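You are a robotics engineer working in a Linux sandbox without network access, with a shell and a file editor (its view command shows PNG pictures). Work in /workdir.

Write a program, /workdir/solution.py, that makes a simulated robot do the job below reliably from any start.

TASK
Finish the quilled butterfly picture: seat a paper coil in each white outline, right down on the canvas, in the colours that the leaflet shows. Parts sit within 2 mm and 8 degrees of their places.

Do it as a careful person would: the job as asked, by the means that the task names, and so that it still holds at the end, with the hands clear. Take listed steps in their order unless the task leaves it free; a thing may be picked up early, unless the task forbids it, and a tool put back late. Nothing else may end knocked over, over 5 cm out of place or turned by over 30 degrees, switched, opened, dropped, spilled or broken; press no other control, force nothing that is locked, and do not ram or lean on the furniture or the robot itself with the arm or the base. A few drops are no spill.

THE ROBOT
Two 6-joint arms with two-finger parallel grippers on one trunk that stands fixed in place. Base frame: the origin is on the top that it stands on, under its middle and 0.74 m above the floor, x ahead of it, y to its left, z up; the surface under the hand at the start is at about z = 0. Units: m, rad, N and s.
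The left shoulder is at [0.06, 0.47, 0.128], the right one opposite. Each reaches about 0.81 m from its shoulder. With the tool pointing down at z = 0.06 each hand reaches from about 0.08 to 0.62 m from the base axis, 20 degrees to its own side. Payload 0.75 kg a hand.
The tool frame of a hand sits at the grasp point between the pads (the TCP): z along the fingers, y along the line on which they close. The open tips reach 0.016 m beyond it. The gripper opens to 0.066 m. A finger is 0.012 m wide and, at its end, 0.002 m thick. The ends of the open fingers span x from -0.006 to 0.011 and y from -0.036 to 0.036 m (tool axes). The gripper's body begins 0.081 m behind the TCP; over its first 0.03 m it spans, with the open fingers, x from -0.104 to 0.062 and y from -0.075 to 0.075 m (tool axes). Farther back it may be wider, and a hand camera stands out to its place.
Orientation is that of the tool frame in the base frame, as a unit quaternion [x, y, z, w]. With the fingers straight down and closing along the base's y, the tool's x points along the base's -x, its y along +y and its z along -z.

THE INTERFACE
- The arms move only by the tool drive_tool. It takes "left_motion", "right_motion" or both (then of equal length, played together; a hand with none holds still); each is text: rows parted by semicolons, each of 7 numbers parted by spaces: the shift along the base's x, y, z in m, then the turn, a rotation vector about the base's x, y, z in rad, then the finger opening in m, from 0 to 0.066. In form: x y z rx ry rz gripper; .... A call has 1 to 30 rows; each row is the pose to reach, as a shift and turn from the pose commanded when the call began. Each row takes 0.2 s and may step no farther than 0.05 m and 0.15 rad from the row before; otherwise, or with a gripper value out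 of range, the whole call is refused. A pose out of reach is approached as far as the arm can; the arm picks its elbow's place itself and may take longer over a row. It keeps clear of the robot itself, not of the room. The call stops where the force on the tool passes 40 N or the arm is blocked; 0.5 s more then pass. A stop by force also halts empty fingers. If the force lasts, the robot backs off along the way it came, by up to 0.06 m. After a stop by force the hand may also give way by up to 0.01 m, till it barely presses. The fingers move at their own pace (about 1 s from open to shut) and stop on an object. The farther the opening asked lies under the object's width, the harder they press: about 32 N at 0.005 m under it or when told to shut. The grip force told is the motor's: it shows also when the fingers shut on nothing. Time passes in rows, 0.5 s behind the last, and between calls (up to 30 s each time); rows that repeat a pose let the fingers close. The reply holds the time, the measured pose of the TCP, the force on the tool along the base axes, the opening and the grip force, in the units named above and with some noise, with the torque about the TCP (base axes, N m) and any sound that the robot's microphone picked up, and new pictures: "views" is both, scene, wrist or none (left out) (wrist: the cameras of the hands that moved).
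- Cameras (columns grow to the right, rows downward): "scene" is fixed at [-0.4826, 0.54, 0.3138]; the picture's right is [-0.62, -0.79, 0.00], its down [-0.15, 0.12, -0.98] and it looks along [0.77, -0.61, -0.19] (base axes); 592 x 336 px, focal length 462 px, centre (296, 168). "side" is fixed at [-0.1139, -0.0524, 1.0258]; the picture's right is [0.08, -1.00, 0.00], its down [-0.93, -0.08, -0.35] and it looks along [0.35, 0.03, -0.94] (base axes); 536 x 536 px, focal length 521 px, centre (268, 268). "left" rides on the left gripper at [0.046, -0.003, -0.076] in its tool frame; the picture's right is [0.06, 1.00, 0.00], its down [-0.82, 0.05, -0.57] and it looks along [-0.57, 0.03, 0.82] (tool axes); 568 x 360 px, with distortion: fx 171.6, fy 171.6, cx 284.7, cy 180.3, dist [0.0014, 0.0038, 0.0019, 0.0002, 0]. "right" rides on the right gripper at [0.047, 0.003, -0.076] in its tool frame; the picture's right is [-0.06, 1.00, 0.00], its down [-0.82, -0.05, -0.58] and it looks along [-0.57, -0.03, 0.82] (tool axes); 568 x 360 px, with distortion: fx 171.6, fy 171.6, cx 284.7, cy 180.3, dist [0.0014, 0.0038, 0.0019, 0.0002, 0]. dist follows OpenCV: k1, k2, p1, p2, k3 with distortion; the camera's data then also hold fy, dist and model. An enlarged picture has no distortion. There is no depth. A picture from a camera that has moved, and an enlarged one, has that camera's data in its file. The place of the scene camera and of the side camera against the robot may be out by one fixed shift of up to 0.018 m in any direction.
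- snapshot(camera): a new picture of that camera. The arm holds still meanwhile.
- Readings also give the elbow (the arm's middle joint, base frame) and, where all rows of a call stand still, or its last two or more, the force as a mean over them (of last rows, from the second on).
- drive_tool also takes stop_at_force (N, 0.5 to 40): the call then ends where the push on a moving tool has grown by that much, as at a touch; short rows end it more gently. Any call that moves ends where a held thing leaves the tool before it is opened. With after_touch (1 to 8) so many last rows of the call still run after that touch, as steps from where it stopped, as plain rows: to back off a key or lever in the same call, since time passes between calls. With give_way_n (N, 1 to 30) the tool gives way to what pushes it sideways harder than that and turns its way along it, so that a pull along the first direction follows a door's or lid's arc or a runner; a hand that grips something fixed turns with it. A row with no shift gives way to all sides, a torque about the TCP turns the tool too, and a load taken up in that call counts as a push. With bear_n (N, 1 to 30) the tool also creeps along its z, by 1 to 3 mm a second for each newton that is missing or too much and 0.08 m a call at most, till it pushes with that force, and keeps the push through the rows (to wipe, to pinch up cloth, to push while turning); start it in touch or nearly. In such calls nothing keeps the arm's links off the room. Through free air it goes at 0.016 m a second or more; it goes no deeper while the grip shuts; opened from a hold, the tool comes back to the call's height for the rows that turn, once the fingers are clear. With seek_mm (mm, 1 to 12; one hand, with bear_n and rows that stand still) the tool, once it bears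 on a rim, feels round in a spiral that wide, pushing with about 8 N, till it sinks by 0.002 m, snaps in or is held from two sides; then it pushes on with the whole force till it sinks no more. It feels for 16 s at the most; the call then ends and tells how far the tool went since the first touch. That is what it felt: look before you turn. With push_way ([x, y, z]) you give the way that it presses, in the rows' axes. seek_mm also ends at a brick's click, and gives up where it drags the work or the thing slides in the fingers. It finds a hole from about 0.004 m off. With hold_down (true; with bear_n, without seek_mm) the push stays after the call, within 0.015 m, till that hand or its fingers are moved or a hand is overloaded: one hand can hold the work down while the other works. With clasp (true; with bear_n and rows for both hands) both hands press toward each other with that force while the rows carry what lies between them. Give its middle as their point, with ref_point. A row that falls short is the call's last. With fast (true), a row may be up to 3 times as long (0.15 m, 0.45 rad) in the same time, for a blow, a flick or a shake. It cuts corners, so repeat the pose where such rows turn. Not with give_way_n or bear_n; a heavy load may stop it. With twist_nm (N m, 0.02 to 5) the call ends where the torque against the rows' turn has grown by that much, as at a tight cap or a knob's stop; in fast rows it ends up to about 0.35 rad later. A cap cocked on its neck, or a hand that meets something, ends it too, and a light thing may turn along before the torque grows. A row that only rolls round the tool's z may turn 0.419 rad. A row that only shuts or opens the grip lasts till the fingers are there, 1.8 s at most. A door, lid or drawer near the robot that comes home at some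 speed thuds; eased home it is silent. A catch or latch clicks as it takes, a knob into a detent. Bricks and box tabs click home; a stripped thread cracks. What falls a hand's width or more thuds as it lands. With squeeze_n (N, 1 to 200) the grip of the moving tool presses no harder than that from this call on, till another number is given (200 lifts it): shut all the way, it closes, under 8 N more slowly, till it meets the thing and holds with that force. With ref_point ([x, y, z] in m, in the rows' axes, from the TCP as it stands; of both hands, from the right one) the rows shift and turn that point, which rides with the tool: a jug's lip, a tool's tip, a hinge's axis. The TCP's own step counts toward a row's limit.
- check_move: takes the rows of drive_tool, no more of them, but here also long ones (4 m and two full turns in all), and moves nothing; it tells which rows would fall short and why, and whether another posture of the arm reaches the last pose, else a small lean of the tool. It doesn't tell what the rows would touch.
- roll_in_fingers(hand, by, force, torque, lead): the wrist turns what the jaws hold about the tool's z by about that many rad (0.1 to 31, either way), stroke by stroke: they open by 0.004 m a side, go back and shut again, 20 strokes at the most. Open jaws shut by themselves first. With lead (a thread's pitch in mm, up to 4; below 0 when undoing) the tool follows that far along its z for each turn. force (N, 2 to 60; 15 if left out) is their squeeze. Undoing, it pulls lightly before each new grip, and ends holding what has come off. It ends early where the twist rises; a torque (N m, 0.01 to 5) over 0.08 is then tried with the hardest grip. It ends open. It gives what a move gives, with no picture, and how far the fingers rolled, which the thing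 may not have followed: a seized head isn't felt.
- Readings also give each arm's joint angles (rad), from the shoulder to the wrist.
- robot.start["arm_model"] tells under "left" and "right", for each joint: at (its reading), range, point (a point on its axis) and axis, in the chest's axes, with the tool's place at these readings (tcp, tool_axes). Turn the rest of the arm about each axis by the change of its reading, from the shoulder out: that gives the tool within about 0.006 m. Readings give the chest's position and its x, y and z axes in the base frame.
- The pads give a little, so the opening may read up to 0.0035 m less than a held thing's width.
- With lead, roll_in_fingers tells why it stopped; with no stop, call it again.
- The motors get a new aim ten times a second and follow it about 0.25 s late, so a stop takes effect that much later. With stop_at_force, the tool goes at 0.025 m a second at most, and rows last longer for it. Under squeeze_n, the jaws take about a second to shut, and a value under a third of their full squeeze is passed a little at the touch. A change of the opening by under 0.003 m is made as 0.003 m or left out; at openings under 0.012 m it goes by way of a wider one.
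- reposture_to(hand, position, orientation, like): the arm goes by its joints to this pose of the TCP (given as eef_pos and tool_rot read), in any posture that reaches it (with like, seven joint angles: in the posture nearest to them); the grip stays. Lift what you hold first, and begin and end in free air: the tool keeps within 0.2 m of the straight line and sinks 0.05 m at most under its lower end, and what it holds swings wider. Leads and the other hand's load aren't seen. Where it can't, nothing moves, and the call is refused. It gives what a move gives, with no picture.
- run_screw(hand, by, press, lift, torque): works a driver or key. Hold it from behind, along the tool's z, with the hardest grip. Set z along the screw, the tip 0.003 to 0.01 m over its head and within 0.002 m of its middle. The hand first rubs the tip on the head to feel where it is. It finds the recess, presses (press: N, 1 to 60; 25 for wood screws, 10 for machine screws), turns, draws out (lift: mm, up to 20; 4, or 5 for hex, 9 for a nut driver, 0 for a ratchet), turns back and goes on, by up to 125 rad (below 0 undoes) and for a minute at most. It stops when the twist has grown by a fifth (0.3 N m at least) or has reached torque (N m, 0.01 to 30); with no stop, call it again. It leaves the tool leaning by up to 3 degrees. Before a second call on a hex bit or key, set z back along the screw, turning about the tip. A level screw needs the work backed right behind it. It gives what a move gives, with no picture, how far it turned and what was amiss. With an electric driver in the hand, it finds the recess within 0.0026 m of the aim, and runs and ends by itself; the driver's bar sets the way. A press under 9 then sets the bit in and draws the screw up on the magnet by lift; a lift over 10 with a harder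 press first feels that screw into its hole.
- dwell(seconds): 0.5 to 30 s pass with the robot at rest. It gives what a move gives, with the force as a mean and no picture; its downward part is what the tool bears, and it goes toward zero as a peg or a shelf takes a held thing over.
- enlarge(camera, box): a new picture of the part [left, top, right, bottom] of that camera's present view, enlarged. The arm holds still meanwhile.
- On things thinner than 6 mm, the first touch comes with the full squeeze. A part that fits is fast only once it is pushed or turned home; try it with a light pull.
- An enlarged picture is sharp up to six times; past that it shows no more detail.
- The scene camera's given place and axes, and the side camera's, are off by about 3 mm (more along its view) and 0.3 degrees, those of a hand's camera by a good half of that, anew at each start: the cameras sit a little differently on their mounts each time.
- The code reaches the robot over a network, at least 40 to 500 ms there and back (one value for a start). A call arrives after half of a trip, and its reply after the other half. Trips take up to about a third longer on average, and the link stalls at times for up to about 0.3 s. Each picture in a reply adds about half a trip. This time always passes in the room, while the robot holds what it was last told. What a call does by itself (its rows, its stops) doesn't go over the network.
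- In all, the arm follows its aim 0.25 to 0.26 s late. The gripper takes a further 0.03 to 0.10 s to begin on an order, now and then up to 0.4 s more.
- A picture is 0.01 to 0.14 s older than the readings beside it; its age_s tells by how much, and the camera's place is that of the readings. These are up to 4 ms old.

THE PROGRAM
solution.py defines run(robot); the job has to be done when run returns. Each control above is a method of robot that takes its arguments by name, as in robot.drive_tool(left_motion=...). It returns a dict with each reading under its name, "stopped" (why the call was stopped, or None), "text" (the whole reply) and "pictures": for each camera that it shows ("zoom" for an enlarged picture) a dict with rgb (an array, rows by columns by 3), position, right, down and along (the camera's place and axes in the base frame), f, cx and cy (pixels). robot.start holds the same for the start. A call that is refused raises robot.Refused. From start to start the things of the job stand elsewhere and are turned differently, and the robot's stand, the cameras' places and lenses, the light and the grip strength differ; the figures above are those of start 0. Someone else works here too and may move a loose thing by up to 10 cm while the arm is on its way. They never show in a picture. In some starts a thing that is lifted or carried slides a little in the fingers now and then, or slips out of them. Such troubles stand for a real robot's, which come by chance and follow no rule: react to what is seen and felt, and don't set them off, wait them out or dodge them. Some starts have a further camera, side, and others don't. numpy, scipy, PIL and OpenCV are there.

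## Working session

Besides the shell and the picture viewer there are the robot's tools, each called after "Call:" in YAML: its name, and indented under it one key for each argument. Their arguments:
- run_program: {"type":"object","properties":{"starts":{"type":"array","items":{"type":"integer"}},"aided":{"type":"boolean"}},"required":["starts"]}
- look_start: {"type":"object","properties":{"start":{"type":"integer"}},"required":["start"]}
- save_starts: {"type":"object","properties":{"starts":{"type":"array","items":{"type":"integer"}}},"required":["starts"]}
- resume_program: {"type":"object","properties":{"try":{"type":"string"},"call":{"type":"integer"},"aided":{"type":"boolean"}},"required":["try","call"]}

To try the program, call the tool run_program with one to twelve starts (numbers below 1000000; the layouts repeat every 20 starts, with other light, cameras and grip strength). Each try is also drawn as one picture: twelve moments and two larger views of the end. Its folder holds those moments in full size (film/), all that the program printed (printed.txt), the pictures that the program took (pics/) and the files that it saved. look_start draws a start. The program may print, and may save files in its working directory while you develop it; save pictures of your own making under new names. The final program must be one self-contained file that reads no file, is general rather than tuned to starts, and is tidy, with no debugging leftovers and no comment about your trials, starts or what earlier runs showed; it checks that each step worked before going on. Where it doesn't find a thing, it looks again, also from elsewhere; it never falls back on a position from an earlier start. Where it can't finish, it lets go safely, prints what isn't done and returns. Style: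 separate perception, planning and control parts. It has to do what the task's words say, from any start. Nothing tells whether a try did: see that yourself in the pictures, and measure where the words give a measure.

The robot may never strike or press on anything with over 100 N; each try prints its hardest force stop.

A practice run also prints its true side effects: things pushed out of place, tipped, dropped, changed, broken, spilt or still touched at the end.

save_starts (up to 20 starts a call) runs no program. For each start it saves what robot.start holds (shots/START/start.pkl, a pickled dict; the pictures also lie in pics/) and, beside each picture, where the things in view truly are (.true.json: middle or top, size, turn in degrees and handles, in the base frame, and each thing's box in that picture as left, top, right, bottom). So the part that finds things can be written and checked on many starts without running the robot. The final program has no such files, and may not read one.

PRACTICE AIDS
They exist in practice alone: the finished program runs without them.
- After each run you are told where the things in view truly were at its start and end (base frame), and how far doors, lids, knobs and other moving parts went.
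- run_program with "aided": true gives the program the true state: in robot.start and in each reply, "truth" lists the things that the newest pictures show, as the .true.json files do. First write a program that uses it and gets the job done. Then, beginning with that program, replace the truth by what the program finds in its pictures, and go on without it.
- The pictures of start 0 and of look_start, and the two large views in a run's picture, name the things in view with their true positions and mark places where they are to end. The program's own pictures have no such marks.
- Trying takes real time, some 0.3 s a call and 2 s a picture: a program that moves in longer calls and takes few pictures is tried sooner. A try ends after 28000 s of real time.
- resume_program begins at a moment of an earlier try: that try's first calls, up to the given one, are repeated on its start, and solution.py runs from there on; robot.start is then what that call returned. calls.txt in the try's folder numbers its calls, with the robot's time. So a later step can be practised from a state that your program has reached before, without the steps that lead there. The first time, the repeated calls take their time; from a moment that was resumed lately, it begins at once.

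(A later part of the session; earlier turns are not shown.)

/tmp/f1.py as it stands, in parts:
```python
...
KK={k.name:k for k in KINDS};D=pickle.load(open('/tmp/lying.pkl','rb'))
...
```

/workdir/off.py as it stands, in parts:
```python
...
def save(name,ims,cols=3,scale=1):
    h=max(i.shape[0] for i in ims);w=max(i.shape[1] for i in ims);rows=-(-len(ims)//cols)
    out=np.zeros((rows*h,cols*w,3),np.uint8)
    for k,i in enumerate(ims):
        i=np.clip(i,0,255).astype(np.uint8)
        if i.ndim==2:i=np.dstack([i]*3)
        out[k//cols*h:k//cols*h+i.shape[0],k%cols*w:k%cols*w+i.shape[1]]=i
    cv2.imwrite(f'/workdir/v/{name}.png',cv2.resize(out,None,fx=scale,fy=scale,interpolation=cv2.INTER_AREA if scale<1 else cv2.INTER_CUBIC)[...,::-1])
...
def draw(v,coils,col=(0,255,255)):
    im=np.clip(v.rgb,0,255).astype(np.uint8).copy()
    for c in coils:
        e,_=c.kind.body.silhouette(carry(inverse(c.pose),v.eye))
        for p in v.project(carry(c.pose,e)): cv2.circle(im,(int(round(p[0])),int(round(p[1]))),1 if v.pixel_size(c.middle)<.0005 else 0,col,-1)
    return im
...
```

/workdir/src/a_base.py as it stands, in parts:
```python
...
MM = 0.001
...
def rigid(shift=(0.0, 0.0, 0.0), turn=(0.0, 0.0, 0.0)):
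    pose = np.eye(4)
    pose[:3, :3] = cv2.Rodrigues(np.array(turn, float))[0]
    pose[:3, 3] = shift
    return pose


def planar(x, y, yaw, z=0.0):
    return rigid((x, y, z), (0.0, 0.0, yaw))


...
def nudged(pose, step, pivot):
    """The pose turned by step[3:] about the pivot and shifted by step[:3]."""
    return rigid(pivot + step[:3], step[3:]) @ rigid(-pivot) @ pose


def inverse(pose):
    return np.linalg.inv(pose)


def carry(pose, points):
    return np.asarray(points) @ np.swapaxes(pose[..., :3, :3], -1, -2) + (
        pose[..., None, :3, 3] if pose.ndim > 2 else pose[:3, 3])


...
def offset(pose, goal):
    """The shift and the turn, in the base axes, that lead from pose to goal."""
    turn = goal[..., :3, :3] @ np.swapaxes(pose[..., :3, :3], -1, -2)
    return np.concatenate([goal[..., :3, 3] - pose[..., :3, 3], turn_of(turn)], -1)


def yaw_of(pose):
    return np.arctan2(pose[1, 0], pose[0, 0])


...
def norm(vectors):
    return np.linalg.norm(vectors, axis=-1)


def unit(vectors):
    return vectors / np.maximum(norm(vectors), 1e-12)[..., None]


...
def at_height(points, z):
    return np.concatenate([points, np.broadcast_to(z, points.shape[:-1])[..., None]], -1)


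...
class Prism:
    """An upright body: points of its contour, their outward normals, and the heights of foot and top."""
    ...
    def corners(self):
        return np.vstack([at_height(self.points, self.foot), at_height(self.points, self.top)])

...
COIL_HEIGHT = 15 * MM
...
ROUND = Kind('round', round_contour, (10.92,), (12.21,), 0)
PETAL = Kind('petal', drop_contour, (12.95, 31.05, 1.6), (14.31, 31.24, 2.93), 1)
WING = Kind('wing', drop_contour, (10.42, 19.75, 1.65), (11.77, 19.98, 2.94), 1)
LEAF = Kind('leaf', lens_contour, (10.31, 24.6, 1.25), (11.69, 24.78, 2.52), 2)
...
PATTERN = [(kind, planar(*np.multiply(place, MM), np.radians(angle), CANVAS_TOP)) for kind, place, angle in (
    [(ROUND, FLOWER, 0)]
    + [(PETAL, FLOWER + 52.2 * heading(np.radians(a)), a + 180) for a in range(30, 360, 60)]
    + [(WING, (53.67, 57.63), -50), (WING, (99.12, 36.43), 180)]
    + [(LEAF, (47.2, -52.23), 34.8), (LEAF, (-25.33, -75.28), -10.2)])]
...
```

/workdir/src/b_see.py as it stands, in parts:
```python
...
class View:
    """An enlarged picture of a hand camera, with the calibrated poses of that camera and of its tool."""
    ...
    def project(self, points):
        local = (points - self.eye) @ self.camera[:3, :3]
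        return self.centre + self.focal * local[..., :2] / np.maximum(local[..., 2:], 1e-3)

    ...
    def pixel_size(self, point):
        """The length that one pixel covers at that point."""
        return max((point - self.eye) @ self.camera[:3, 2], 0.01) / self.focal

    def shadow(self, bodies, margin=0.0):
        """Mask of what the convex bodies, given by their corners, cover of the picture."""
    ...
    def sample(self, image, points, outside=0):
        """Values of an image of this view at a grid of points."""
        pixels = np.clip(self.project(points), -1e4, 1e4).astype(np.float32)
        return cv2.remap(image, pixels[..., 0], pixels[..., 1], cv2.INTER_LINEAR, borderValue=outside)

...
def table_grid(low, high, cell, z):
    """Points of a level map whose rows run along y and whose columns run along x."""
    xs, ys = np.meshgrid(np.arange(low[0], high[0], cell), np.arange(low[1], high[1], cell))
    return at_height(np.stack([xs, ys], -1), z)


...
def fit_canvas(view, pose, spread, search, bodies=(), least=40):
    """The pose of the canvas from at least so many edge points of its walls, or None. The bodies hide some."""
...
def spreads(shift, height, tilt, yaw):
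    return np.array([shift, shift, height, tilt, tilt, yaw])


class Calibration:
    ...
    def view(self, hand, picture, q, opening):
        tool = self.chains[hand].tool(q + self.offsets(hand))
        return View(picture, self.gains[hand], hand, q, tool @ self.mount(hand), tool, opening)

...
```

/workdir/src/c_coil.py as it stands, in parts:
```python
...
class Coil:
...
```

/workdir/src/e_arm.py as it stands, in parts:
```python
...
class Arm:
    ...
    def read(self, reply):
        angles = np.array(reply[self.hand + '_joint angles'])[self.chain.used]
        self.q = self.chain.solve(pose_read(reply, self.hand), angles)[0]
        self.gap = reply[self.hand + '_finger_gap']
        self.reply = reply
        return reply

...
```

```bash
cd /workdir && cat /tmp/sp.py; echo ------; cat /tmp/f1.py; echo -----; cat /tmp/g1.py; echo -----; cat /tmp/f0.py; echo; echo ----; cat /tmp/g0.py; echo ----; cat off.py; cat src/x13.py; ls -t /tmp/*.py | head -20
```

```text
SP={ROUND:[.16,0,0],PETAL:[.16,0.,0],WING:[.16,0,0],LEAF:[.16,.5,0]}
CELL=.35*MM
def template(kind,par,sense=1):
    pitch,phase,mix=par[:3];body=kind.body
    grid=table_grid(body.points.min(0),body.points.max(0),CELL,COIL_HEIGHT);p=grid[...,:2]
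    support=(body.points*body.normals).sum(1)
    inside=(p@body.normals.T-support).max(-1)<-1.3*MM
    if len(par)>3: p=p-(par[3]*MM,0);support=support-body.normals[:,0]*par[3]*MM
    support=support-.4*MM
    r=p@body.normals.T/support;g=r.max(-1);w=support[r.argmax(-1)]
    ang=np.arctan2(p[...,1],p[...,0])
    a=np.arctan2(body.points[:,1],body.points[:,0]);o=np.argsort(a);P=body.points[o];arc=np.r_[0,np.cumsum(norm(np.diff(P,axis=0)))];tot=arc[-1]+norm(P[0]-P[-1]);arc=(arc-np.interp(0,a[o],arc))/tot*2*np.pi
    fr=(ang+mix*np.interp(ang,a[o],arc-a[o],period=2*np.pi))/(2*np.pi)
    u=g/pitch-phase-sense*fr;d=(u-np.round(u))*pitch*w
    ridge=np.exp(-.5*(d/(.45*MM))**2).astype(np.float32)
    return grid,inside,(ridge-cv2.GaussianBlur(ridge,(0,0),1.2*MM/CELL))*inside
def lines(view,point):
    pixel=view.pixel_size(point);grey=np.log(view.rgb.max(2)+10)
    return np.where(view.fingers,0,cv2.GaussianBlur(grey,(0,0),.25*MM/pixel)-cv2.GaussianBlur(grey,(0,0),1.2*MM/pixel))
def refine(view,img,pose,tpl,spread):
    grid,inside,T=tpl;pts=grid[inside];w=T[inside];ok=view.shows(carry(pose,pts));pts=pts[ok];w=unit(w[ok]-w[ok].mean());pivot=carry(pose,(0,0,COIL_HEIGHT))
    def miss(s):
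        v=map_coordinates(img,view.project(carry(nudged(pose,s*spread,pivot),pts)).T[::-1],order=1)
        return np.r_[unit(v-v.mean())-w,.02*s]
    f=least_squares(miss,np.zeros(6),max_nfev=15,ftol=1e-4);return nudged(pose,f.x*spread,pivot),1-f.cost
------
exec(open('/workdir/off.py').read())
KK={k.name:k for k in KINDS};D=pickle.load(open('/tmp/lying.pkl','rb'))
for d in D: v=View.__new__(View);v.__dict__=d['view'];d['v']=v;d['coil']=Coil(KK[d['kind']],d['colour'],d['before'])
if __name__=='__main__':
    import collections;S=collections.defaultdict(list);ims=[];fe=fit_edges
    def fit_edges(view,channel,*a):
        global CH,F;CH=channel;F=fe(view,channel,*a);return F
    for d in D:
        F=None;fit_coil(d['v'],d['coil'],d['spread'],d['search'],d['bodies'])
        if F is None: print('nopaper',d['run'],d['n']);continue
        S[d['colour']].append(F.share)
        if F.share<.73 and d['search']>.005:
            v=d['v'];c=v.project(d['coil'].middle).astype(int);sl=np.s_[max(c[1]-100,0):c[1]+100,c[0]-100:c[0]+100]
            ims+=[draw(v,[Coil(d['coil'].kind,d['colour'],F.pose)])[sl],np.nan_to_num(255+CH*1500)[sl]];print(d['run'],d['n'],round(F.share,2),F.visible)
    for k,s in S.items(): print(k,len(s),np.percentile(s,[0,10,25,50]).round(2))
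    save('a',ims,6)
-----
exec(open('/workdir/off.py').read());exec(open('/tmp/sp.py').read())
KK={k.name:k for k in KINDS};D=pickle.load(open('/tmp/held.pkl','rb'))
for d in D: v=View.__new__(View);v.__dict__=d['view'];d['v']=v;d['k']=KK[d['kind']]
if __name__=='__main__':
  for mix in(0,1):
    PAR={ROUND:[.158,.06,mix],PETAL:[.158,0,mix],WING:[.158,0,mix],LEAF:[.159,.08,mix]};TP={k:template(k,PAR[k]) for k in KINDS}
    def fit(d):
        k=d['k'];img=lines(d['v'],d['pose'][:3,3]);t=TP[k];w=unit(t[2][t[1]]-t[2][t[1]].mean())
        def sc(P):
            v=map_coordinates(img,d['v'].project(carry(P,t[0][t[1]][::3])).T[::-1],order=1);return unit(v-v.mean())@w[::3]
        yaws=np.arange(8)*np.pi/4 if k is ROUND else np.arange(k.symmetry)*np.pi
        G=[(sc(P),y,P) for y in yaws for x in(-.6,0,.6) for yy in(-.6,0,.6) for P in[d['pose']@planar(x*MM,yy*MM,y)]];_,y,P=max(G,key=lambda g:g[0])
        P,s=refine(d['v'],img,P,t,spreads(2*MM,2*MM,.05,.1 if k is not ROUND else 1))
        return P@planar(0,0,-yaw_of(inverse(d['pose'])@P) if k is ROUND else -y),s
    for what in('held','confirm'):
        for k in KINDS:
            R=[]
            for d in [d for d in D if d['what']==what and d['k'] is k][:40]:
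                P,s=fit(d);ref=d['pose']
                # in axes: x away from the camera
                top=carry(ref,(k.centre,0,COIL_HEIGHT));a=top-d['v'].eye;A=planar(0,0,np.arctan2(a[1],a[0]))[:3,:3]
                R.append(np.r_[(carry(P,(k.centre,0,COIL_HEIGHT))-top)@A*1e3,offset(ref,P)[3:]@A*57.3,(carry(P,(k.centre,0,0))-carry(ref,(k.centre,0,0)))@A*1e3,s])
            R=np.array(R);print(mix,what,'%-5s'%k.name,'med',np.median(R,0).round(2),'sd',R.std(0).round(2),'min %.2f'%R[:,-1].min())
-----
exec(open('/workdir/off.py').read())
KK={k.name:k for k in KINDS};out=[]
for run in sorted(os.listdir('runs')):
    if not run.startswith(tuple(sys.argv[1:])): continue
    L,cal,V=looks(run);n=0;seen=set()
    for e in L[1:]:
        if 'kw' in e: n+=1
        if e['tag']=='coil' and not e['exact'] and V[n].width==.16:
            key=(e['colour'],round(e['before'][0,3],2),round(e['before'][1,3],2),e['search'])
            if key in seen: continue
            seen.add(key);v=V[n];out.append(dict(e,run=run,n=n,view={k:x for k,x in v.__dict__.items() if k!='picture'}))
pickle.dump(out,open('/tmp/lying.pkl','wb'));print(len(out))

----
exec(open('/workdir/off.py').read())
KK={k.name:k for k in KINDS};out=[]
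def vd(v): return {k:x for k,x in v.__dict__.items() if k!='picture'}
for run in sorted(os.listdir('runs')):
    if not run.startswith(tuple(sys.argv[1:])): continue
    L,cal,V=looks(run);n=0;last=None;cv=None;cnt=0
    for e in L[1:]:
        if 'kw' in e: n+=1
        if e['tag']=='coil' and e['exact'] and e['pose'] is not None: last=dict(e,run=run,n=n,view=vd(V[n]),what='held',held=inverse(e['tool'])@e['pose']);out.append(last)
        if e['tag']=='canvas':
            cv=e['pose'] if e['pose'] is not None else e['before']
            if last and last['n']==n: last['canvas']=cv
        if e['tag']=='look' and last and n==last['n']+3 and V[n].width==.12: out.append(dict(last,n=n,view=vd(V[n]),what='contact',pose=V[n].tool@last['held']))
        if e['tag']=='confirm':
            k,p=PATTERN[e['outline']];out.append(dict(run=run,n=n,view=vd(V[n]),what='confirm',kind=k.name,colour=e['colours'][e['outline']],pose=e['canvas']@p,canvas=e['canvas'],outline=e['outline']))
pickle.dump(out,open('/tmp/held.pkl','wb'));print(len(out))
----
import pickle,sys,time,json,glob,os
SRC=[f for f in('a_base','b_see','c_coil','c1_leaflet','c2_scene','d_plan','e_arm') if os.path.exists(f'/workdir/src/{f}.py')]
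exec('from builtins import *\n'+''.join(open('/workdir/src/'+f+'.py').read() for f in SRC))
np.set_printoptions(precision=3,suppress=True,linewidth=200)
U=np.array([1e3,1e3,1e3,57.3,57.3,57.3])
KN={'round coil':ROUND,'petal coil':PETAL,'wing coil':WING,'leaf coil':LEAF}
def load(run):
    L=pickle.load(open(f'/workdir/runs/{run}/log.pkl','rb'));st=L[0]['r']
    cal=Calibration({h:Chain(st,h) for h in HANDS},{h:inverse(pose_read(st,h))@camera_pose(st['pictures'][h]) for h in HANDS})
    pics=[];last={h:st for h in HANDS};n=0
    for e in L[1:]:
        if e['tag']=='cal': cal.values=e['values']
        if 'kw' in e:
            n+=1
            for h in HANDS:
                if h+'_eef_pos' in e['r']: last[h]=e['r']
            if e['tag']=='enlarge':
                h=e['kw']['camera'];r=last[h]
                pics.append(dict(n=n,h=h,pic=e['r']['pictures']['zoom'],q=np.array(r[h+'_joint angles'])[cal.chains[h].used],gap=r[h+'_finger_gap'],what='cal',truth=e['r'].get('truth'),box=e['kw']['box']))
        if e['tag']=='view': pics[-1]['what']=e['what']
    return L,st,cal,pics
def mk(cal,p): return cal.view(p['h'],p['pic'],p['q'],p['gap'])
def save(name,ims,cols=3,scale=1):
    h=max(i.shape[0] for i in ims);w=max(i.shape[1] for i in ims);rows=-(-len(ims)//cols)
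    out=np.zeros((rows*h,cols*w,3),np.uint8)
    for k,i in enumerate(ims):
        i=np.clip(i,0,255).astype(np.uint8)
        if i.ndim==2:i=np.dstack([i]*3)
        out[k//cols*h:k//cols*h+i.shape[0],k%cols*w:k%cols*w+i.shape[1]]=i
    cv2.imwrite(f'/workdir/v/{name}.png',cv2.resize(out,None,fx=scale,fy=scale,interpolation=cv2.INTER_AREA if scale<1 else cv2.INTER_CUBIC)[...,::-1])
def recal(run,verbose=False):
    L,st,cal,pics=load(run)
    f=f'/tmp/cal_{run}.pkl'
    if os.path.exists(f) and not verbose:
        cal.values,cal.gains=pickle.load(open(f,'rb'));return L,st,cal,pics
    c=cal.values[24:28].copy();cal.values=cal.values*0;cal.values[24:28]=c
    for p in pics:
        if p['what']=='cal':
            v=mk(cal,p);fit=sight_canvas(v,cal.canvas)
            if verbose: print(run,p['h'],fit and (fit.visible,round(fit.share,2)))
            if fit and fit.share>.9: cal.add(v,fit)
    pickle.dump((cal.values,cal.gains),open(f,'wb'))
    return L,st,cal,pics
def true_pose(t):
    k=KN[t['name']];return planar(*t['centre'][:2],np.radians(t['yaw']+180))@rigid((-k.centre,0,0))
def true_leaflet(T):
    l=[t for t in T if t['name']=='leaflet'][0];return planar(*l['centre'][:2],np.radians(l['yaw']))@rigid((0,-.0965,0))
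def draw(v,coils,col=(0,255,255)):
    im=np.clip(v.rgb,0,255).astype(np.uint8).copy()
    for c in coils:
        e,_=c.kind.body.silhouette(carry(inverse(c.pose),v.eye))
        for p in v.project(carry(c.pose,e)): cv2.circle(im,(int(round(p[0])),int(round(p[1]))),1 if v.pixel_size(c.middle)<.0005 else 0,col,-1)
    return im
WANT={(ROUND,'yellow'),(PETAL,'pink'),(PETAL,'purple'),(WING,'orange'),(LEAF,'green')}
def looks(run):
    """views as the program saw them, by call number"""
    L=pickle.load(open(f'/workdir/runs/{run}/log.pkl','rb'));st=L[0]['r']
    cal=Calibration({h:Chain(st,h) for h in HANDS},{h:inverse(pose_read(st,h))@camera_pose(st['pictures'][h]) for h in HANDS})
    out={};n=0
    for e in L[1:]:
        if 'kw' in e:
            n+=1
            if e['tag']=='enlarge': pic=e['r']['pictures']['zoom']
        if e['tag']=='look':
            cal.values,cal.gains=e['values'],e['gains'];v=cal.view(e['h'],pic,e['q'],e['gap']);v.canvas=cal.canvas;v.width=e['width'];v.point=e['point'];out[n]=v
    cal.sightings={'left':[1]}
    return L,cal,out


def run(robot):
    b=Bench(robot);b.clear_the_middle()
    for hand in HANDS:
        arm=b.arms[hand];ch=arm.chain;s=SIDES[hand]
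        for x,y in((.3,.3),(.42,.2),(.45,.08)):
            for mode in('dwell','rows','grip'):
                T=hand_pose(np.array([x,y*s,.13]),0.);arm.follow([ch.solve(T)[0]],opening=.035)
                arm.go(raised(T,-.022));arm.shift(np.array([0,0,-.011]));a=arm.tool;arm.shift(np.array([0,0,-.007]));p=arm.tool;t0=arm.reply['time'];out=['%.1f |'%((p-a)[2,3]*1e3)]
                for k in range(3):
                    if mode=='dwell': arm.read(robot.dwell(seconds=.5))
                    if mode=='rows': arm.play([arm.aim]*2)
                    if mode=='grip': arm.grip((.02,.035,.02)[k])
                    out.append('%.1fs %s'%(arm.reply['time']-t0,((arm.tool-p)[:3,3]*1e3).round(1)))
                print('#',hand[0],x,mode,*out)
        arm.follow([b.rest(arm)])
/tmp/g1.py
/tmp/g0.py
/tmp/f3.py
/tmp/sp.py
/tmp/f2.py
/tmp/f1.py
/tmp/f0.py
/tmp/t2.py
/tmp/t1.py
/tmp/p4.py
/tmp/p1.py
/tmp/p3.py
/tmp/p2.py
/tmp/s1.py
/tmp/e3.py
/tmp/e2.py
/tmp/e1.py
/tmp/d7.py
/tmp/d6.py
/tmp/d5.py
```

```bash
cd /workdir && rm src/x13.py && mkdir -p old/v2 && cp src/*.py old/v2/ && cat > /tmp/sp2.py <<'EOF'
class Spiral:
    """The turns of paper on the face of a coil, as a pattern of pale lines on a grid in the coil's frame."""
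    CELL = 0.35 * MM
    PITCH = 0.158

    def __init__(self, kind, phase, sense):
        body = kind.body
        self.grid = table_grid(body.points.min(0), body.points.max(0), self.CELL, COIL_HEIGHT)
        points = self.grid[..., :2] * (1, sense)
        support = (body.points * body.normals).sum(1) - 0.4 * MM
        self.face = (points @ body.normals.T - support).max(-1) < -0.9 * MM
        scales = points @ body.normals.T / support
        bearings = np.arctan2(body.points[:, 1], body.points[:, 0])
        sides = norm(body.points - np.roll(body.points, 1, 0))
        lead = np.unwrap(2 * np.pi * np.cumsum(sides) / sides.sum() - bearings)
        bearing = np.arctan2(points[..., 1], points[..., 0])
        ahead, at_tip = (np.interp(angle, bearings, lead, period=2 * np.pi) for angle in (bearing, 0.0))
        turns = scales.max(-1) / self.PITCH - phase - (bearing + ahead - at_tip) / (2 * np.pi)
        beside = (turns - np.round(turns)) * self.PITCH * support[scales.argmax(-1)]
        lines = np.exp(-0.5 * (beside / (0.45 * MM)) ** 2)
        self.lines = np.float32((lines - cv2.GaussianBlur(lines, (0, 0), 1.2 * MM / self.CELL)) * self.face)

    def match(self, view, image, pose, search):
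        """The shift of the face in its own plane at which it fits the image best: the score and the pose."""
        margin = int(search / self.CELL)
        reach = (margin + 0.5) * self.CELL
        grid = table_grid(self.grid[0, 0, :2] - margin * self.CELL, self.grid[-1, -1, :2] + reach, self.CELL, COIL_HEIGHT)
        scores = cv2.matchTemplate(view.sample(image, carry(pose, grid)), self.lines, cv2.TM_CCORR)
        _, score, _, place = cv2.minMaxLoc(scores)
        return score, pose @ rigid((*np.subtract(place, margin) * self.CELL, 0.0))

    def refine(self, view, image, pose, spread):
        """The nearby pose at which the lines correlate best with the image: the correlation and the pose."""
        pixels = view.project(carry(pose, self.grid[self.face]))
        seen = map_coordinates(np.float32(image != 0), pixels.T[::-1], order=1) > 0.99
        if seen.mean() < 0.4:
            return 0.0, pose
        points, wanted = carry(pose, self.grid[self.face][seen]), self.lines[self.face][seen]
        wanted, pivot = unit(wanted - wanted.mean()), points.mean(0)

        def misses(step):
            pixels = view.project(carry(nudged(np.eye(4), step * spread, pivot), points))
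            values = map_coordinates(image, pixels.T[::-1], order=1, output=float)
            return np.r_[unit(values - values.mean()) - wanted, 0.02 * step]

        best = least_squares(misses, np.zeros(6), max_nfev=15, ftol=1e-4)
        return 1 - best.cost, nudged(pose, best.x * spread, pivot)


SPIRALS = {kind: [Spiral(kind, phase, sense) for sense in (1, -1)]
           for kind, phase in ((ROUND, 0.06), (PETAL, 0.0), (WING, 0.0), (LEAF, 0.09))}


def equivalents(kind):
    count = kind.symmetry or 8
    return np.array([planar(0, 0, 2 * np.pi * k / count) for k in range(count)])


def pale_lines(view, point, hidden):
    pixel, grey = view.pixel_size(point), np.log(view.rgb.max(2) + 10)
    lines = cv2.GaussianBlur(grey, (0, 0), 0.25 * MM / pixel) - cv2.GaussianBlur(grey, (0, 0), 1.2 * MM / pixel)
    return np.where(hidden, 0, lines)


def steps_to(limit, step):
    return step * np.arange(-int(limit / step), int(limit / step) + 1)


def fit_spiral(view, coil, spread, bodies=()):
    """spread: shift, height, tilt, yaw"""
    kind = coil.kind
    image = pale_lines(view, coil.middle, view.fingers | view.shadow(bodies))
    coarse = np.clip(image, -0.5 * image.std() * 2, 0.5 * image.std() * 2) if CLIP else image
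    top = rigid((kind.centre, 0.0, COIL_HEIGHT))
    yaws = steps_to(spread[5], 0.06) if kind.symmetry else [0.0]
    tilts = steps_to(spread[3], 0.1)
    guesses = [coil.pose @ top @ rigid(turn=(roll, pitch, 0.0)) @ planar(0, 0, yaw) @ inverse(top) @ same
               for yaw in yaws for roll in tilts for pitch in tilts for same in equivalents(kind)]
    for spiral in SPIRALS[kind]:
        matches = sorted((spiral.match(view, coarse, guess, spread[0]) for guess in guesses), key=lambda m: -m[0])
        score, pose = spiral.refine(view, image, matches[0][1], np.r_[spread[:5], spread[5] if kind.symmetry else 1.0])
        fit_spiral.score = score if spiral is SPIRALS[kind][0] else max(score, fit_spiral.score)
        if score > 0.6:
            turn = yaw_of(inverse(coil.pose) @ pose)
            return pose @ planar(0, 0, -(turn if kind is ROUND else np.pi * np.round(turn / np.pi) * (kind is LEAF)))
    return None
CLIP=1
EOF
cat > /tmp/h1.py <<'EOF'
__name__='x'
exec(open('/tmp/f1.py').read());exec(open('/tmp/sp2.py').read())
for CLIP in (0,1):
  S={k:[] for k in KK};t=time.time()
  for d in D:
    P=fit_spiral(d['v'],d['coil'],spreads(d['search']+1*MM,1*MM,.01,.2))
    ref=d['pose'] if d['pose'] is not None else d['before']
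    if P is None: print(' miss',d['run'],d['n'],d['kind'],round(fit_spiral.score,2),d['pose'] is not None);continue
    S[d['kind']].append(np.r_[offset(ref,P)*U,fit_spiral.score])
  print('t',(time.time()-t)/len(D))
  for k,R in S.items(): R=np.array(R);print(k,len(R),'med',np.median(R,0).round(2),'sd',R.std(0).round(2),'max',np.abs(R).max(0).round(1),np.percentile(R[:,-1],[0,5,25]).round(2))
EOF
OMP_NUM_THREADS=1 python3 /tmp/h1.py
```

```text
 miss 025_start0 52 round 0.26 True
 miss 025_start0 73 petal 0.43 True
 miss 026_start21 161 wing 0.1 False
 miss 026_start26 192 wing 0.14 False
 miss 026_start31 186 wing 0.33 False
t 0.048491939074463315
round 24 med [-0.33  0.06  0.37 -0.09  0.21  0.    0.91] sd [0.41 0.45 1.01 0.19 0.16 0.   0.02] max [0.9 2.1 1.9 0.6 0.5 0.  0.9] [0.87 0.87 0.88]
petal 151 med [-0.02 -0.02 -0.56 -0.05  0.    0.01  0.92] sd [0.44 0.67 0.57 0.27 0.23 0.23 0.03] max [5.  7.9 2.  0.9 0.9 1.6 0.9] [0.65 0.86 0.91]
wing 52 med [-0.03  0.11 -0.45 -0.07  0.07  0.17  0.9 ] sd [0.29 0.36 0.74 0.31 0.28 1.45 0.04] max [0.9 1.9 2.1 1.1 0.6 9.3 0.9] [0.68 0.83 0.89]
leaf 56 med [-0.01 -0.13  0.19 -0.36  0.13 -0.01  0.92] sd [0.31 0.26 0.83 0.45 0.75 0.47 0.04] max [0.7 0.7 3.  1.2 2.6 2.8 0.9] [0.62 0.89 0.91]
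 miss 025_start0 52 round 0.27 True
 miss 025_start0 73 petal 0.45 True
 miss 026_start21 161 wing 0.1 False
 miss 026_start26 192 wing 0.14 False
 miss 026_start31 186 wing 0.33 False
t 0.05051508297522863
round 24 med [-0.33  0.06  0.37 -0.1   0.21  0.    0.91] sd [0.44 0.45 1.03 0.18 0.15 0.   0.02] max [1.  2.1 1.9 0.6 0.5 0.  0.9] [0.87 0.87 0.89]
petal 151 med [-0.02 -0.02 -0.56 -0.05  0.    0.01  0.92] sd [0.44 0.67 0.57 0.27 0.23 0.23 0.03] max [5.  7.9 2.  0.9 0.9 1.6 0.9] [0.65 0.86 0.91]
wing 52 med [-0.03  0.11 -0.45 -0.07  0.07  0.17  0.9 ] sd [0.29 0.36 0.74 0.32 0.28 1.45 0.04] max [0.9 1.9 2.1 1.1 0.6 9.3 0.9] [0.68 0.83 0.89]
leaf 56 med [-0.01 -0.13  0.17 -0.38  0.15 -0.    0.92] sd [0.31 0.24 0.87 0.41 0.67 0.28 0.01] max [0.7 0.6 3.  1.2 2.4 1.1 0.9] [0.89 0.89 0.91]
```

```bash
cd /workdir && cat > /tmp/h2.py <<'EOF'
__name__='x'
exec(open('/tmp/f1.py').read());exec(open('/tmp/sp2.py').read())
ims=[]
for d in D:
    P=fit_spiral(d['v'],d['coil'],spreads(d['search']+1*MM,1*MM,.01,.2));s=fit_spiral.score
    if s<.8:
        P2=fit_spiral(d['v'],d['coil'],spreads(25*MM,3*MM,.01,3.2))
        print(d['run'],d['n'],d['kind'],round(s,2),round(fit_spiral.score,2),P2 is not None and offset(d['before'],P2)*U,d['search'])
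        im=draw(d['v'],[d['coil']]);v=d['v'];v2=View.__new__(View);v2.__dict__=dict(v.__dict__,rgb=im)
        if P2 is not None: im=draw(v2,[Coil(d['coil'].kind,'x',P2)],(255,0,0))
        ims.append(im)
save('a',ims,3,.8)
EOF
OMP_NUM_THREADS=1 python3 /tmp/h2.py
```

```text
025_start0 52 round 0.27 0.92 [-10.462  -2.74    1.085  -0.187   0.281  -0.   ] 0.006
025_start0 73 petal 0.45 0.93 [-7.72  -5.204 -0.448  0.089  0.23  -1.494] 0.006
026_start21 161 wing 0.1 0.1 False 0.006
026_start25 202 petal 0.65 0.65 [-1.498 -0.8   -0.32   0.223  0.187 -0.364] 0.003
026_start26 192 wing 0.14 0.1 False 0.006
026_start29 267 wing 0.68 0.68 [-0.51   0.238  0.533  0.711  0.299  0.422] 0.003
026_start31 186 wing 0.33 0.86 [  -3.544    7.287    0.05     0.117   -0.878 -162.898] 0.006
```

View /workdir/v/a.png

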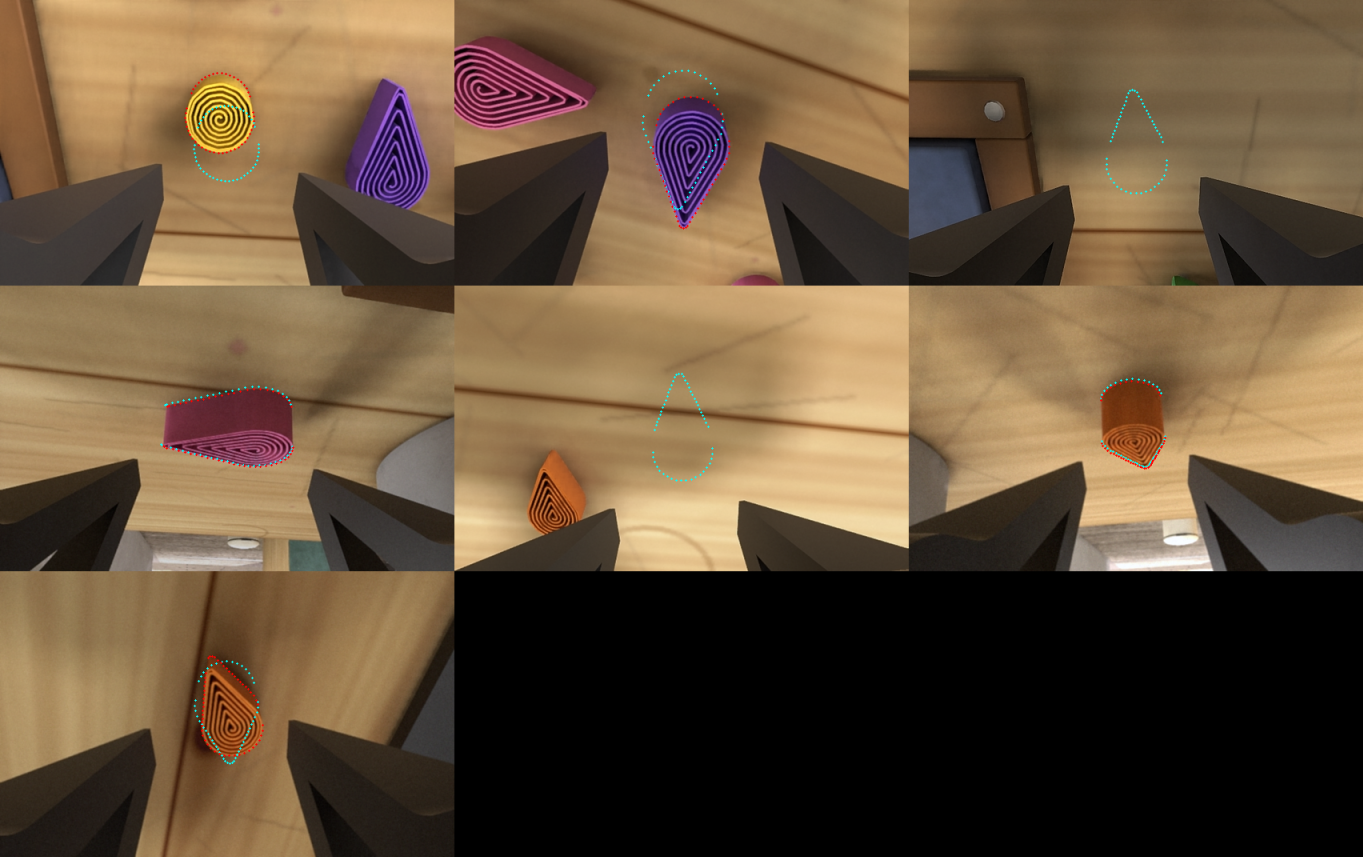

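```bash
cd /workdir && cat > /tmp/h3.py <<'EOF'
__name__='x'
exec(open('/tmp/g1.py').read());exec(open('/tmp/sp2.py').read())
import collections
S=collections.defaultdict(list);t=time.time();C=[]
for d in D:
    k=d['k'];c=Coil(k,d['colour'],d['pose'])
    P=fit_spiral(d['v'],c,spreads(4*MM,2*MM,.06,.07));s=fit_spiral.score
    if P is None:
        P=fit_spiral(d['v'],c,spreads(8*MM,3*MM,.25,.13));print(' retry',d['run'],d['n'],d['what'],d['kind'],round(s,2),round(fit_spiral.score,2),P is not None and offset(c.pose,P)*U)
        if P is None: continue
    S[d['what'],k.name].append(np.r_[offset(c.pose,P)*U,fit_spiral.score])
    if d['what']!='held' and 'canvas' in d:
        i=np.argmin([norm((d['canvas']@p)[:2,3]-P[:2,3]) for _,p in PATTERN]);goal=d['canvas']@PATTERN[i][1]
        foot=carry(inverse(goal)@P,at_height(k.body.points,0.))[:,2]*1e3
        f=fit_canvas(d['v'],d['canvas'],spreads(1.5*MM,1*MM,.004,.004),2.5*MM,[carry(P,Prism(k.body.points,None,8*MM,COIL_HEIGHT).corners())],12)
        foot2=carry(inverse(f.pose@PATTERN[i][1])@P,at_height(k.body.points,0.))[:,2]*1e3 if f else foot*np.nan
        C.append((d['what'],d['run'],d['n'],k.name,foot.min(),foot.max(),foot2.min(),foot2.max()))
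print('t',(time.time()-t)/len(D))
for k,R in sorted(S.items()): R=np.array(R);print(k,len(R),'med',np.median(R,0).round(2),'sd',R.std(0).round(2),'max',np.abs(R).max(0).round(1),np.percentile(R[:,-1],[0,5,25]).round(2))
for w in('contact','confirm'):
    A=np.array([c[4:] for c in C if c[0]==w]);print(w,np.sort(A[:,1]).round(1));print(w,'refit',np.sort(A[:,3]).round(1))
EOF
OMP_NUM_THREADS=1 python3 /tmp/h3.py
```

```text
t 0.05254441932592978
('confirm', 'leaf') 22 med [ 0.08 -0.12 -0.32 -0.04  0.07  0.01  0.92] sd [0.39 0.55 0.36 1.09 1.05 0.29 0.02] max [0.9 0.9 1.1 2.2 2.4 0.7 1. ] [0.89 0.9  0.91]
('confirm', 'petal') 69 med [ 0.12 -0.09 -0.94 -0.11 -0.08  0.02  0.93] sd [0.48 0.55 0.33 0.32 0.23 0.33 0.02] max [1.1 1.3 2.3 1.1 0.8 0.7 1. ] [0.86 0.89 0.91]
('confirm', 'round') 12 med [-0.08  0.21  0.14  0.13  0.03 -0.    0.9 ] sd [0.22 0.43 1.01 0.23 0.25 0.   0.02] max [0.4 0.8 1.9 0.6 0.4 0.  0.9] [0.88 0.88 0.89]
('confirm', 'wing') 21 med [-0.04  0.51 -0.33 -0.32  0.24  0.02  0.91] sd [0.34 0.42 0.21 0.29 0.35 0.31 0.02] max [0.7 0.8 0.7 0.8 0.7 0.9 0.9] [0.88 0.88 0.9 ]
('contact', 'leaf') 26 med [-0.06 -0.18  0.37 -0.34 -0.07 -0.02  0.9 ] sd [0.32 0.43 0.26 1.66 1.34 0.53 0.02] max [1.  1.  0.9 5.1 4.1 2.6 0.9] [0.86 0.86 0.88]
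('contact', 'petal') 77 med [ 0.34 -0.18 -0.88 -0.25 -0.11  0.04  0.89] sd [0.48 0.48 0.3  0.75 0.62 0.19 0.02] max [0.9 0.9 1.6 2.4 1.3 0.8 0.9] [0.83 0.85 0.87]
('contact', 'round') 13 med [ 0.02  0.01 -0.18 -0.08 -0.29 -0.    0.85] sd [0.38 0.55 0.98 0.91 0.54 0.01 0.03] max [1.1 0.9 1.7 2.4 1.5 0.  0.9] [0.79 0.81 0.82]
('contact', 'wing') 21 med [-0.01 -0.1   0.13 -0.09 -0.15 -0.02  0.88] sd [0.1  0.31 0.44 0.62 0.61 0.22 0.02] max [0.2 1.4 1.8 2.1 2.8 0.7 0.9] [0.83 0.84 0.88]
('held', 'leaf') 54 med [-0.09 -0.18  0.35 -0.28 -0.01 -0.02  0.88] sd [0.31 0.39 0.33 0.98 1.22 0.13 0.02] max [1.1 1.  1.2 3.4 4.7 0.3 0.9] [0.82 0.84 0.87]
('held', 'petal') 154 med [ 0.36 -0.18 -0.91 -0.28 -0.09  0.04  0.89] sd [0.47 0.52 0.26 0.84 0.71 0.24 0.02] max [0.9 1.  1.5 3.  1.9 0.8 0.9] [0.82 0.85 0.87]
('held', 'round') 26 med [ 0.03 -0.05 -0.    0.35 -0.34 -0.    0.84] sd [0.19 0.53 0.9  1.09 0.57 0.01 0.02] max [0.5 1.1 1.6 2.8 1.3 0.  0.9] [0.8  0.8  0.82]
('held', 'wing') 42 med [ 0.03 -0.03  0.14  0.05 -0.24 -0.01  0.89] sd [0.09 0.29 0.41 0.61 0.6  0.26 0.02] max [0.3 1.4 1.9 2.1 2.9 1.3 0.9] [0.84 0.84 0.88]
contact [-2.8 -2.3 -2.2 -1.8 -1.8 -1.8 -1.7 -1.7 -1.6 -1.6 -1.6 -1.5 -1.5 -1.4 -1.4 -1.4 -1.4 -1.4 -1.3 -1.3 -1.3 -1.3 -1.2 -1.2 -1.2 -1.2 -1.1 -1.1 -1.1 -1.1 -1.1 -1.1 -1.1 -1.  -1.  -1.  -1.  -1.  -1.
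 -1.  -1.  -1.  -0.9 -0.9 -0.9 -0.9 -0.9 -0.9 -0.8 -0.8 -0.8 -0.8 -0.8 -0.8 -0.7 -0.7 -0.7 -0.7 -0.7 -0.7 -0.7 -0.6 -0.6 -0.6 -0.6 -0.6 -0.6 -0.6 -0.6 -0.5 -0.5 -0.5 -0.5 -0.5 -0.4 -0.4 -0.4 -0.4
 -0.3 -0.3 -0.3 -0.3 -0.3 -0.2 -0.2 -0.2 -0.2 -0.2 -0.2 -0.1 -0.1 -0.1 -0.  -0.   0.   0.   0.   0.   0.   0.   0.1  0.1  0.1  0.2  0.2  0.2  0.2  0.3  0.3  0.3  0.3  0.4  0.4  0.4  0.4  0.5  0.5
  0.7  0.8  0.8  0.9  1.   1.   1.   1.3  1.4  1.4  2.1  2.6  2.7  2.8  4.1  4.2  4.4  4.4  5.4 30.8]
contact refit [-2.5 -1.9 -1.7 -1.5 -1.3 -1.3 -1.3 -1.3 -1.3 -1.3 -1.3 -1.3 -1.2 -1.2 -1.2 -1.2 -1.2 -1.2 -1.2 -1.1 -1.1 -1.1 -1.1 -1.1 -1.1 -1.1 -1.1 -1.1 -1.1 -1.1 -1.1 -1.  -1.  -1.  -1.  -1.  -1.  -1.  -1.
 -1.  -1.  -1.  -1.  -0.9 -0.9 -0.9 -0.9 -0.9 -0.8 -0.8 -0.8 -0.8 -0.8 -0.8 -0.8 -0.7 -0.7 -0.7 -0.6 -0.6 -0.5 -0.5 -0.5 -0.4 -0.4 -0.4 -0.4 -0.3 -0.3 -0.3 -0.3 -0.2 -0.2 -0.2 -0.2 -0.2 -0.2 -0.2
 -0.2 -0.2 -0.1 -0.1 -0.1 -0.1 -0.  -0.  -0.   0.   0.   0.   0.   0.   0.   0.1  0.1  0.1  0.1  0.1  0.1  0.1  0.1  0.2  0.2  0.2  0.3  0.3  0.3  0.3  0.3  0.3  0.4  0.5  0.6  0.7  0.9  1.   1.
  1.2  1.2  1.4  2.2  2.5  2.6  2.7  3.   4.   4.3 31.2  nan  nan  nan  nan  nan  nan  nan  nan  nan]
confirm [-1.8 -1.7 -1.5 -1.4 -1.3 -1.2 -1.2 -1.1 -1.1 -1.1 -1.1 -1.  -1.  -1.  -1.  -1.  -1.  -1.  -0.9 -0.9 -0.9 -0.9 -0.9 -0.9 -0.9 -0.9 -0.9 -0.9 -0.9 -0.9 -0.9 -0.8 -0.8 -0.8 -0.8 -0.8 -0.8 -0.8 -0.8
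 -0.8 -0.8 -0.8 -0.7 -0.7 -0.7 -0.7 -0.7 -0.7 -0.7 -0.7 -0.6 -0.6 -0.6 -0.6 -0.6 -0.6 -0.6 -0.6 -0.6 -0.5 -0.5 -0.5 -0.5 -0.5 -0.4 -0.4 -0.4 -0.4 -0.4 -0.4 -0.4 -0.4 -0.4 -0.3 -0.3 -0.3 -0.3 -0.3
 -0.3 -0.2 -0.2 -0.2 -0.2 -0.2 -0.2 -0.2 -0.2 -0.2 -0.1 -0.1 -0.1 -0.1 -0.1 -0.1 -0.1 -0.1 -0.  -0.   0.1  0.1  0.1  0.1  0.1  0.1  0.2  0.2  0.2  0.2  0.2  0.3  0.3  0.3  0.3  0.4  0.5  0.5  0.5
  0.5  0.7  1.   1.   1.1  1.2  1.7]
confirm refit [-1.7 -1.5 -1.  -1.  -1.  -1.  -1.  -0.9 -0.9 -0.9 -0.9 -0.9 -0.9 -0.9 -0.9 -0.9 -0.9 -0.9 -0.9 -0.9 -0.9 -0.8 -0.8 -0.8 -0.8 -0.8 -0.8 -0.8 -0.8 -0.8 -0.8 -0.8 -0.8 -0.8 -0.8 -0.8 -0.8 -0.8 -0.8
 -0.8 -0.8 -0.8 -0.8 -0.7 -0.7 -0.7 -0.7 -0.7 -0.7 -0.7 -0.7 -0.7 -0.7 -0.7 -0.7 -0.6 -0.6 -0.6 -0.6 -0.5 -0.5 -0.5 -0.5 -0.5 -0.5 -0.4 -0.4 -0.4 -0.3 -0.3 -0.3 -0.3 -0.3 -0.3 -0.3 -0.3 -0.3 -0.3
 -0.3 -0.2 -0.2 -0.2 -0.2 -0.2 -0.2 -0.2 -0.1 -0.1 -0.1 -0.1 -0.1 -0.1 -0.1 -0.1 -0.1 -0.1 -0.   0.   0.1  0.1  0.1  0.1  0.2  0.2  0.2  0.2  0.2  0.2  0.3  0.3  0.3  0.4  0.4  0.4  0.4  0.5  0.5
  0.6  1.   1.   1.   1.3  1.7  nan]
```

```bash
cd /workdir && cat > /tmp/h4.py <<'EOF'
__name__='x'
exec(open('/tmp/g1.py').read());exec(open('/tmp/sp2.py').read())
for k in (ROUND,LEAF):
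  for d in [d for d in D if d['k'] is k and d['what']!='contact'][:42]:
    c=Coil(k,d['colour'],d['pose'])
    P=fit_spiral(d['v'],c,spreads(4*MM,2*MM,.06,.07));s=fit_spiral.score
    top=carry(c.pose,(k.centre,0,COIL_HEIGHT));a=top-d['v'].eye;A=planar(0,0,np.arctan2(a[1],a[0]))[:3,:3]
    print(k.name,d['run'],d['n'],d['what'],((carry(P,(k.centre,0,COIL_HEIGHT))-top)@A*1e3).round(2),(offset(c.pose,P)[3:]@A*57.3).round(1),round(s,3))
EOF
OMP_NUM_THREADS=1 python3 /tmp/h4.py
```

```text
round 025_start0 63 held [-0.68 -0.06  1.63] [ 0.2  1.1 -0. ] 0.8
round 025_start0 65 held [-0.59 -0.13  1.39] [ 0.7  0.9 -0. ] 0.798
round 025_start0 71 confirm [-0.69 -0.01  0.42] [-0.2  0.5  0. ] 0.902
round 025_start8 59 held [ 0.69  0.04 -0.76] [-0.   0.5  0. ] 0.884
round 025_start8 61 held [ 0.78  0.03 -0.85] [0.  0.8 0. ] 0.841
round 025_start8 67 confirm [-0.13 -0.27  0.94] [-0.   0.2 -0. ] 0.899
round 026_start21 59 held [ 0.15 -0.06 -0.15] [0.2 0.7 0. ] 0.819
round 026_start21 61 held [ 0.17 -0.07 -0.21] [0.2 0.8 0. ] 0.819
round 026_start21 67 confirm [-0.11  0.09  1.17] [-0.3  0.   0. ] 0.893
round 026_start22 61 held [ 0.4  -0.04 -0.8 ] [ 0.4 -0.2 -0. ] 0.812
round 026_start22 63 held [ 0.49 -0.1  -0.98] [ 0.6 -0.5  0. ] 0.818
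round 026_start22 69 confirm [-0.51  0.05  0.31] [0.2 0.1 0. ] 0.876
round 026_start23 67 held [ 0.55 -0.06 -1.15] [ 0.2 -0.5 -0. ] 0.853
round 026_start23 69 held [ 0.52 -0.04 -1.12] [ 0.2 -0.7 -0. ] 0.873
round 026_start23 75 confirm [-0.4  -0.09 -0.09] [ 0.2  0.  -0. ] 0.888
round 026_start24 65 held [-0.34 -0.06  0.65] [ 0.7 -0.4 -0. ] 0.851
round 026_start24 67 held [-0.21 -0.11  0.24] [ 0.8 -0.9 -0. ] 0.833
round 026_start24 73 confirm [ 0.26  0.15 -0.67] [ 0.4  0.1 -0. ] 0.912
round 026_start25 61 held [-0.21 -0.11  0.79] [0.5 1.3 0. ] 0.87
round 026_start25 63 held [-0.06 -0.06  0.54] [0.1 1.1 0. ] 0.882
round 026_start25 69 confirm [-0.02 -0.38 -0.04] [ 0.4  0.4 -0. ] 0.901
round 026_start26 59 held [0.07 0.01 0.16] [-0.1  0.7 -0. ] 0.865
round 026_start26 61 held [ 0.1  -0.    0.08] [-0.1  0.7 -0. ] 0.867
round 026_start26 67 confirm [ 0.5   0.39 -1.51] [-0.1  0.1  0. ] 0.918
round 026_start27 59 held [ 0.3  -0.   -0.38] [-0.   0.4 -0. ] 0.825
round 026_start27 61 held [ 0.34 -0.05 -0.47] [ 0.2  0.4 -0. ] 0.822
round 026_start27 67 confirm [-0.58 -0.1   0.99] [-0.   0.1  0. ] 0.885
round 026_start29 59 held [ 0.38 -0.04 -1.21] [ 0.5 -0.9  0. ] 0.86
round 026_start29 61 held [ 0.29 -0.09 -1.01] [ 0.8 -0.9 -0. ] 0.881
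round 026_start29 67 confirm [-0.36 -0.19 -0.44] [0. 0. 0.] 0.94
round 026_start30 61 held [-0.33 -0.13  1.37] [ 0.7  2.8 -0. ] 0.831
round 026_start30 63 held [-0.19 -0.11  1.13] [ 0.6  2.4 -0. ] 0.824
round 026_start30 69 held [-0.19 -0.16  1.32] [ 1.1  2.3 -0. ] 0.834
round 026_start30 71 held [-0.21 -0.1   1.25] [ 0.6  2.3 -0. ] 0.846
round 026_start30 77 confirm [ 0.74 -0.06 -1.88] [ 0.4  0.6 -0. ] 0.937
round 026_start31 59 held [-0.12 -0.04  0.1 ] [ 0.3 -0.8 -0. ] 0.844
round 026_start31 61 held [-0.1  -0.06 -0.09] [ 1.  -1.2 -0. ] 0.839
round 026_start31 67 confirm [-0.15 -0.43  1.54] [ 0.2  0.6 -0. ] 0.887
leaf 025_start0 152 held [-0.24  0.04  0.11] [ 0.5 -0.1 -0.1] 0.872
leaf 025_start0 154 held [-0.14  0.01  0.23] [0.5 0.5 0. ] 0.888
leaf 025_start0 160 confirm [ 0.08  0.16 -0.21] [ 0.   0.8 -0. ] 0.917
leaf 025_start0 287 held [-0.18 -0.09  0.92] [4.6 1.8 0.1] 0.832
leaf 025_start0 289 held [-0.07 -0.08  0.33] [1.4 1.2 0.3] 0.865
leaf 025_start0 295 held [-0.14 -0.01  0.59] [0.8 2.  0. ] 0.855
leaf 025_start0 297 held [-0.19  0.    0.8 ] [ 0.9  2.  -0. ] 0.879
leaf 025_start0 303 held [-0.05 -0.    0.4 ] [ 0.5  1.2 -0. ] 0.877
leaf 025_start0 305 held [-0.19 -0.02  0.54] [0.5 1.1 0.1] 0.874
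leaf 025_start0 311 confirm [-0.69  0.42 -0.  ] [ 0.8  1.5 -0.1] 0.934
leaf 025_start8 100 held [-0.05 -0.01  0.52] [-0.1  0.8  0.1] 0.883
leaf 025_start8 102 held [ 0.04 -0.01  0.49] [-0.4  1.1  0.1] 0.898
leaf 025_start8 108 confirm [ 0.61 -0.04  0.02] [-1.3  1.   0. ] 0.908
leaf 025_start8 119 held [-0.29 -0.04  0.42] [0.9 0.5 0.1] 0.858
leaf 025_start8 121 held [-0.34 -0.06  0.3 ] [0.8 0.2 0.2] 0.871
leaf 025_start8 127 confirm [-0.34 -0.43 -0.08] [-0.3  1.2  0.6] 0.899
leaf 026_start21 175 held [-0.29 -0.01  0.21] [-0.3 -0.2  0.1] 0.825
leaf 026_start21 177 held [-0.27  0.03  0.35] [-0.7  0.3  0. ] 0.847
leaf 026_start21 183 confirm [ 0.18  0.13 -0.01] [-0.5  0.7  0.2] 0.896
leaf 026_start21 277 held [-0.05  0.02  0.44] [ 0.7 -0.9  0.2] 0.904
leaf 026_start21 279 held [-0.04  0.04  0.39] [ 0.7 -0.9  0.2] 0.915
leaf 026_start21 285 held [-0.3   0.07  0.89] [-1.1  1.   0.2] 0.897
leaf 026_start21 287 held [-0.22  0.04  0.62] [0.1 0.8 0.1] 0.915
leaf 026_start21 293 confirm [ 0.02 -0.19 -0.87] [ 2.7  1.5 -0.1] 0.954
leaf 026_start22 143 held [-0.08 -0.01  0.2 ] [0.2 0.6 0. ] 0.858
leaf 026_start22 145 held [0.01 0.04 0.2 ] [ 0.3  0.9 -0.2] 0.897
leaf 026_start22 151 confirm [-0.12  0.67 -0.52] [0.1 0.8 0.3] 0.917
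leaf 026_start22 162 held [-0.27  0.04  0.45] [-0.5  0.5 -0.1] 0.847
leaf 026_start22 164 held [-0.22  0.1   0.38] [-0.4  0.5 -0.2] 0.896
leaf 026_start22 170 held [-0.26 -0.01  0.26] [ 0.4  0.2 -0.1] 0.853
leaf 026_start22 172 held [-0.25 -0.06  0.23] [ 1.4  0.2 -0. ] 0.896
leaf 026_start22 178 confirm [-0.41 -0.26 -0.47] [-0.4  1.3  0.3] 0.906
leaf 026_start23 89 held [-0.42 -0.12  0.28] [ 2.2  0.4 -0.1] 0.867
leaf 026_start23 91 held [-0.39 -0.1   0.33] [ 1.8  0.4 -0.1] 0.875
leaf 026_start23 97 confirm [-0.49  0.15 -0.04] [ 0.6  1.3 -0. ] 0.911
leaf 026_start23 228 held [-0.11  0.08  0.2 ] [-0.8  0.2 -0.1] 0.878
leaf 026_start23 230 held [-0.09  0.1   0.2 ] [-1.2  0.2 -0.1] 0.868
leaf 026_start23 236 confirm [ 0.03 -0.13 -0.32] [-0.9  0.4 -0.4] 0.915
leaf 026_start24 166 held [-0.09 -0.01  0.17] [-0.2  0.2  0.2] 0.863
leaf 026_start24 168 held [-0.06  0.03  0.15] [-0.6  0.4  0.1] 0.885
leaf 026_start24 174 confirm [-0.26 -0.2  -0.35] [-1.   0.9  0.5] 0.922
leaf 026_start24 185 held [-0.13  0.01  0.05] [-0.2 -0.3  0.1] 0.885
```

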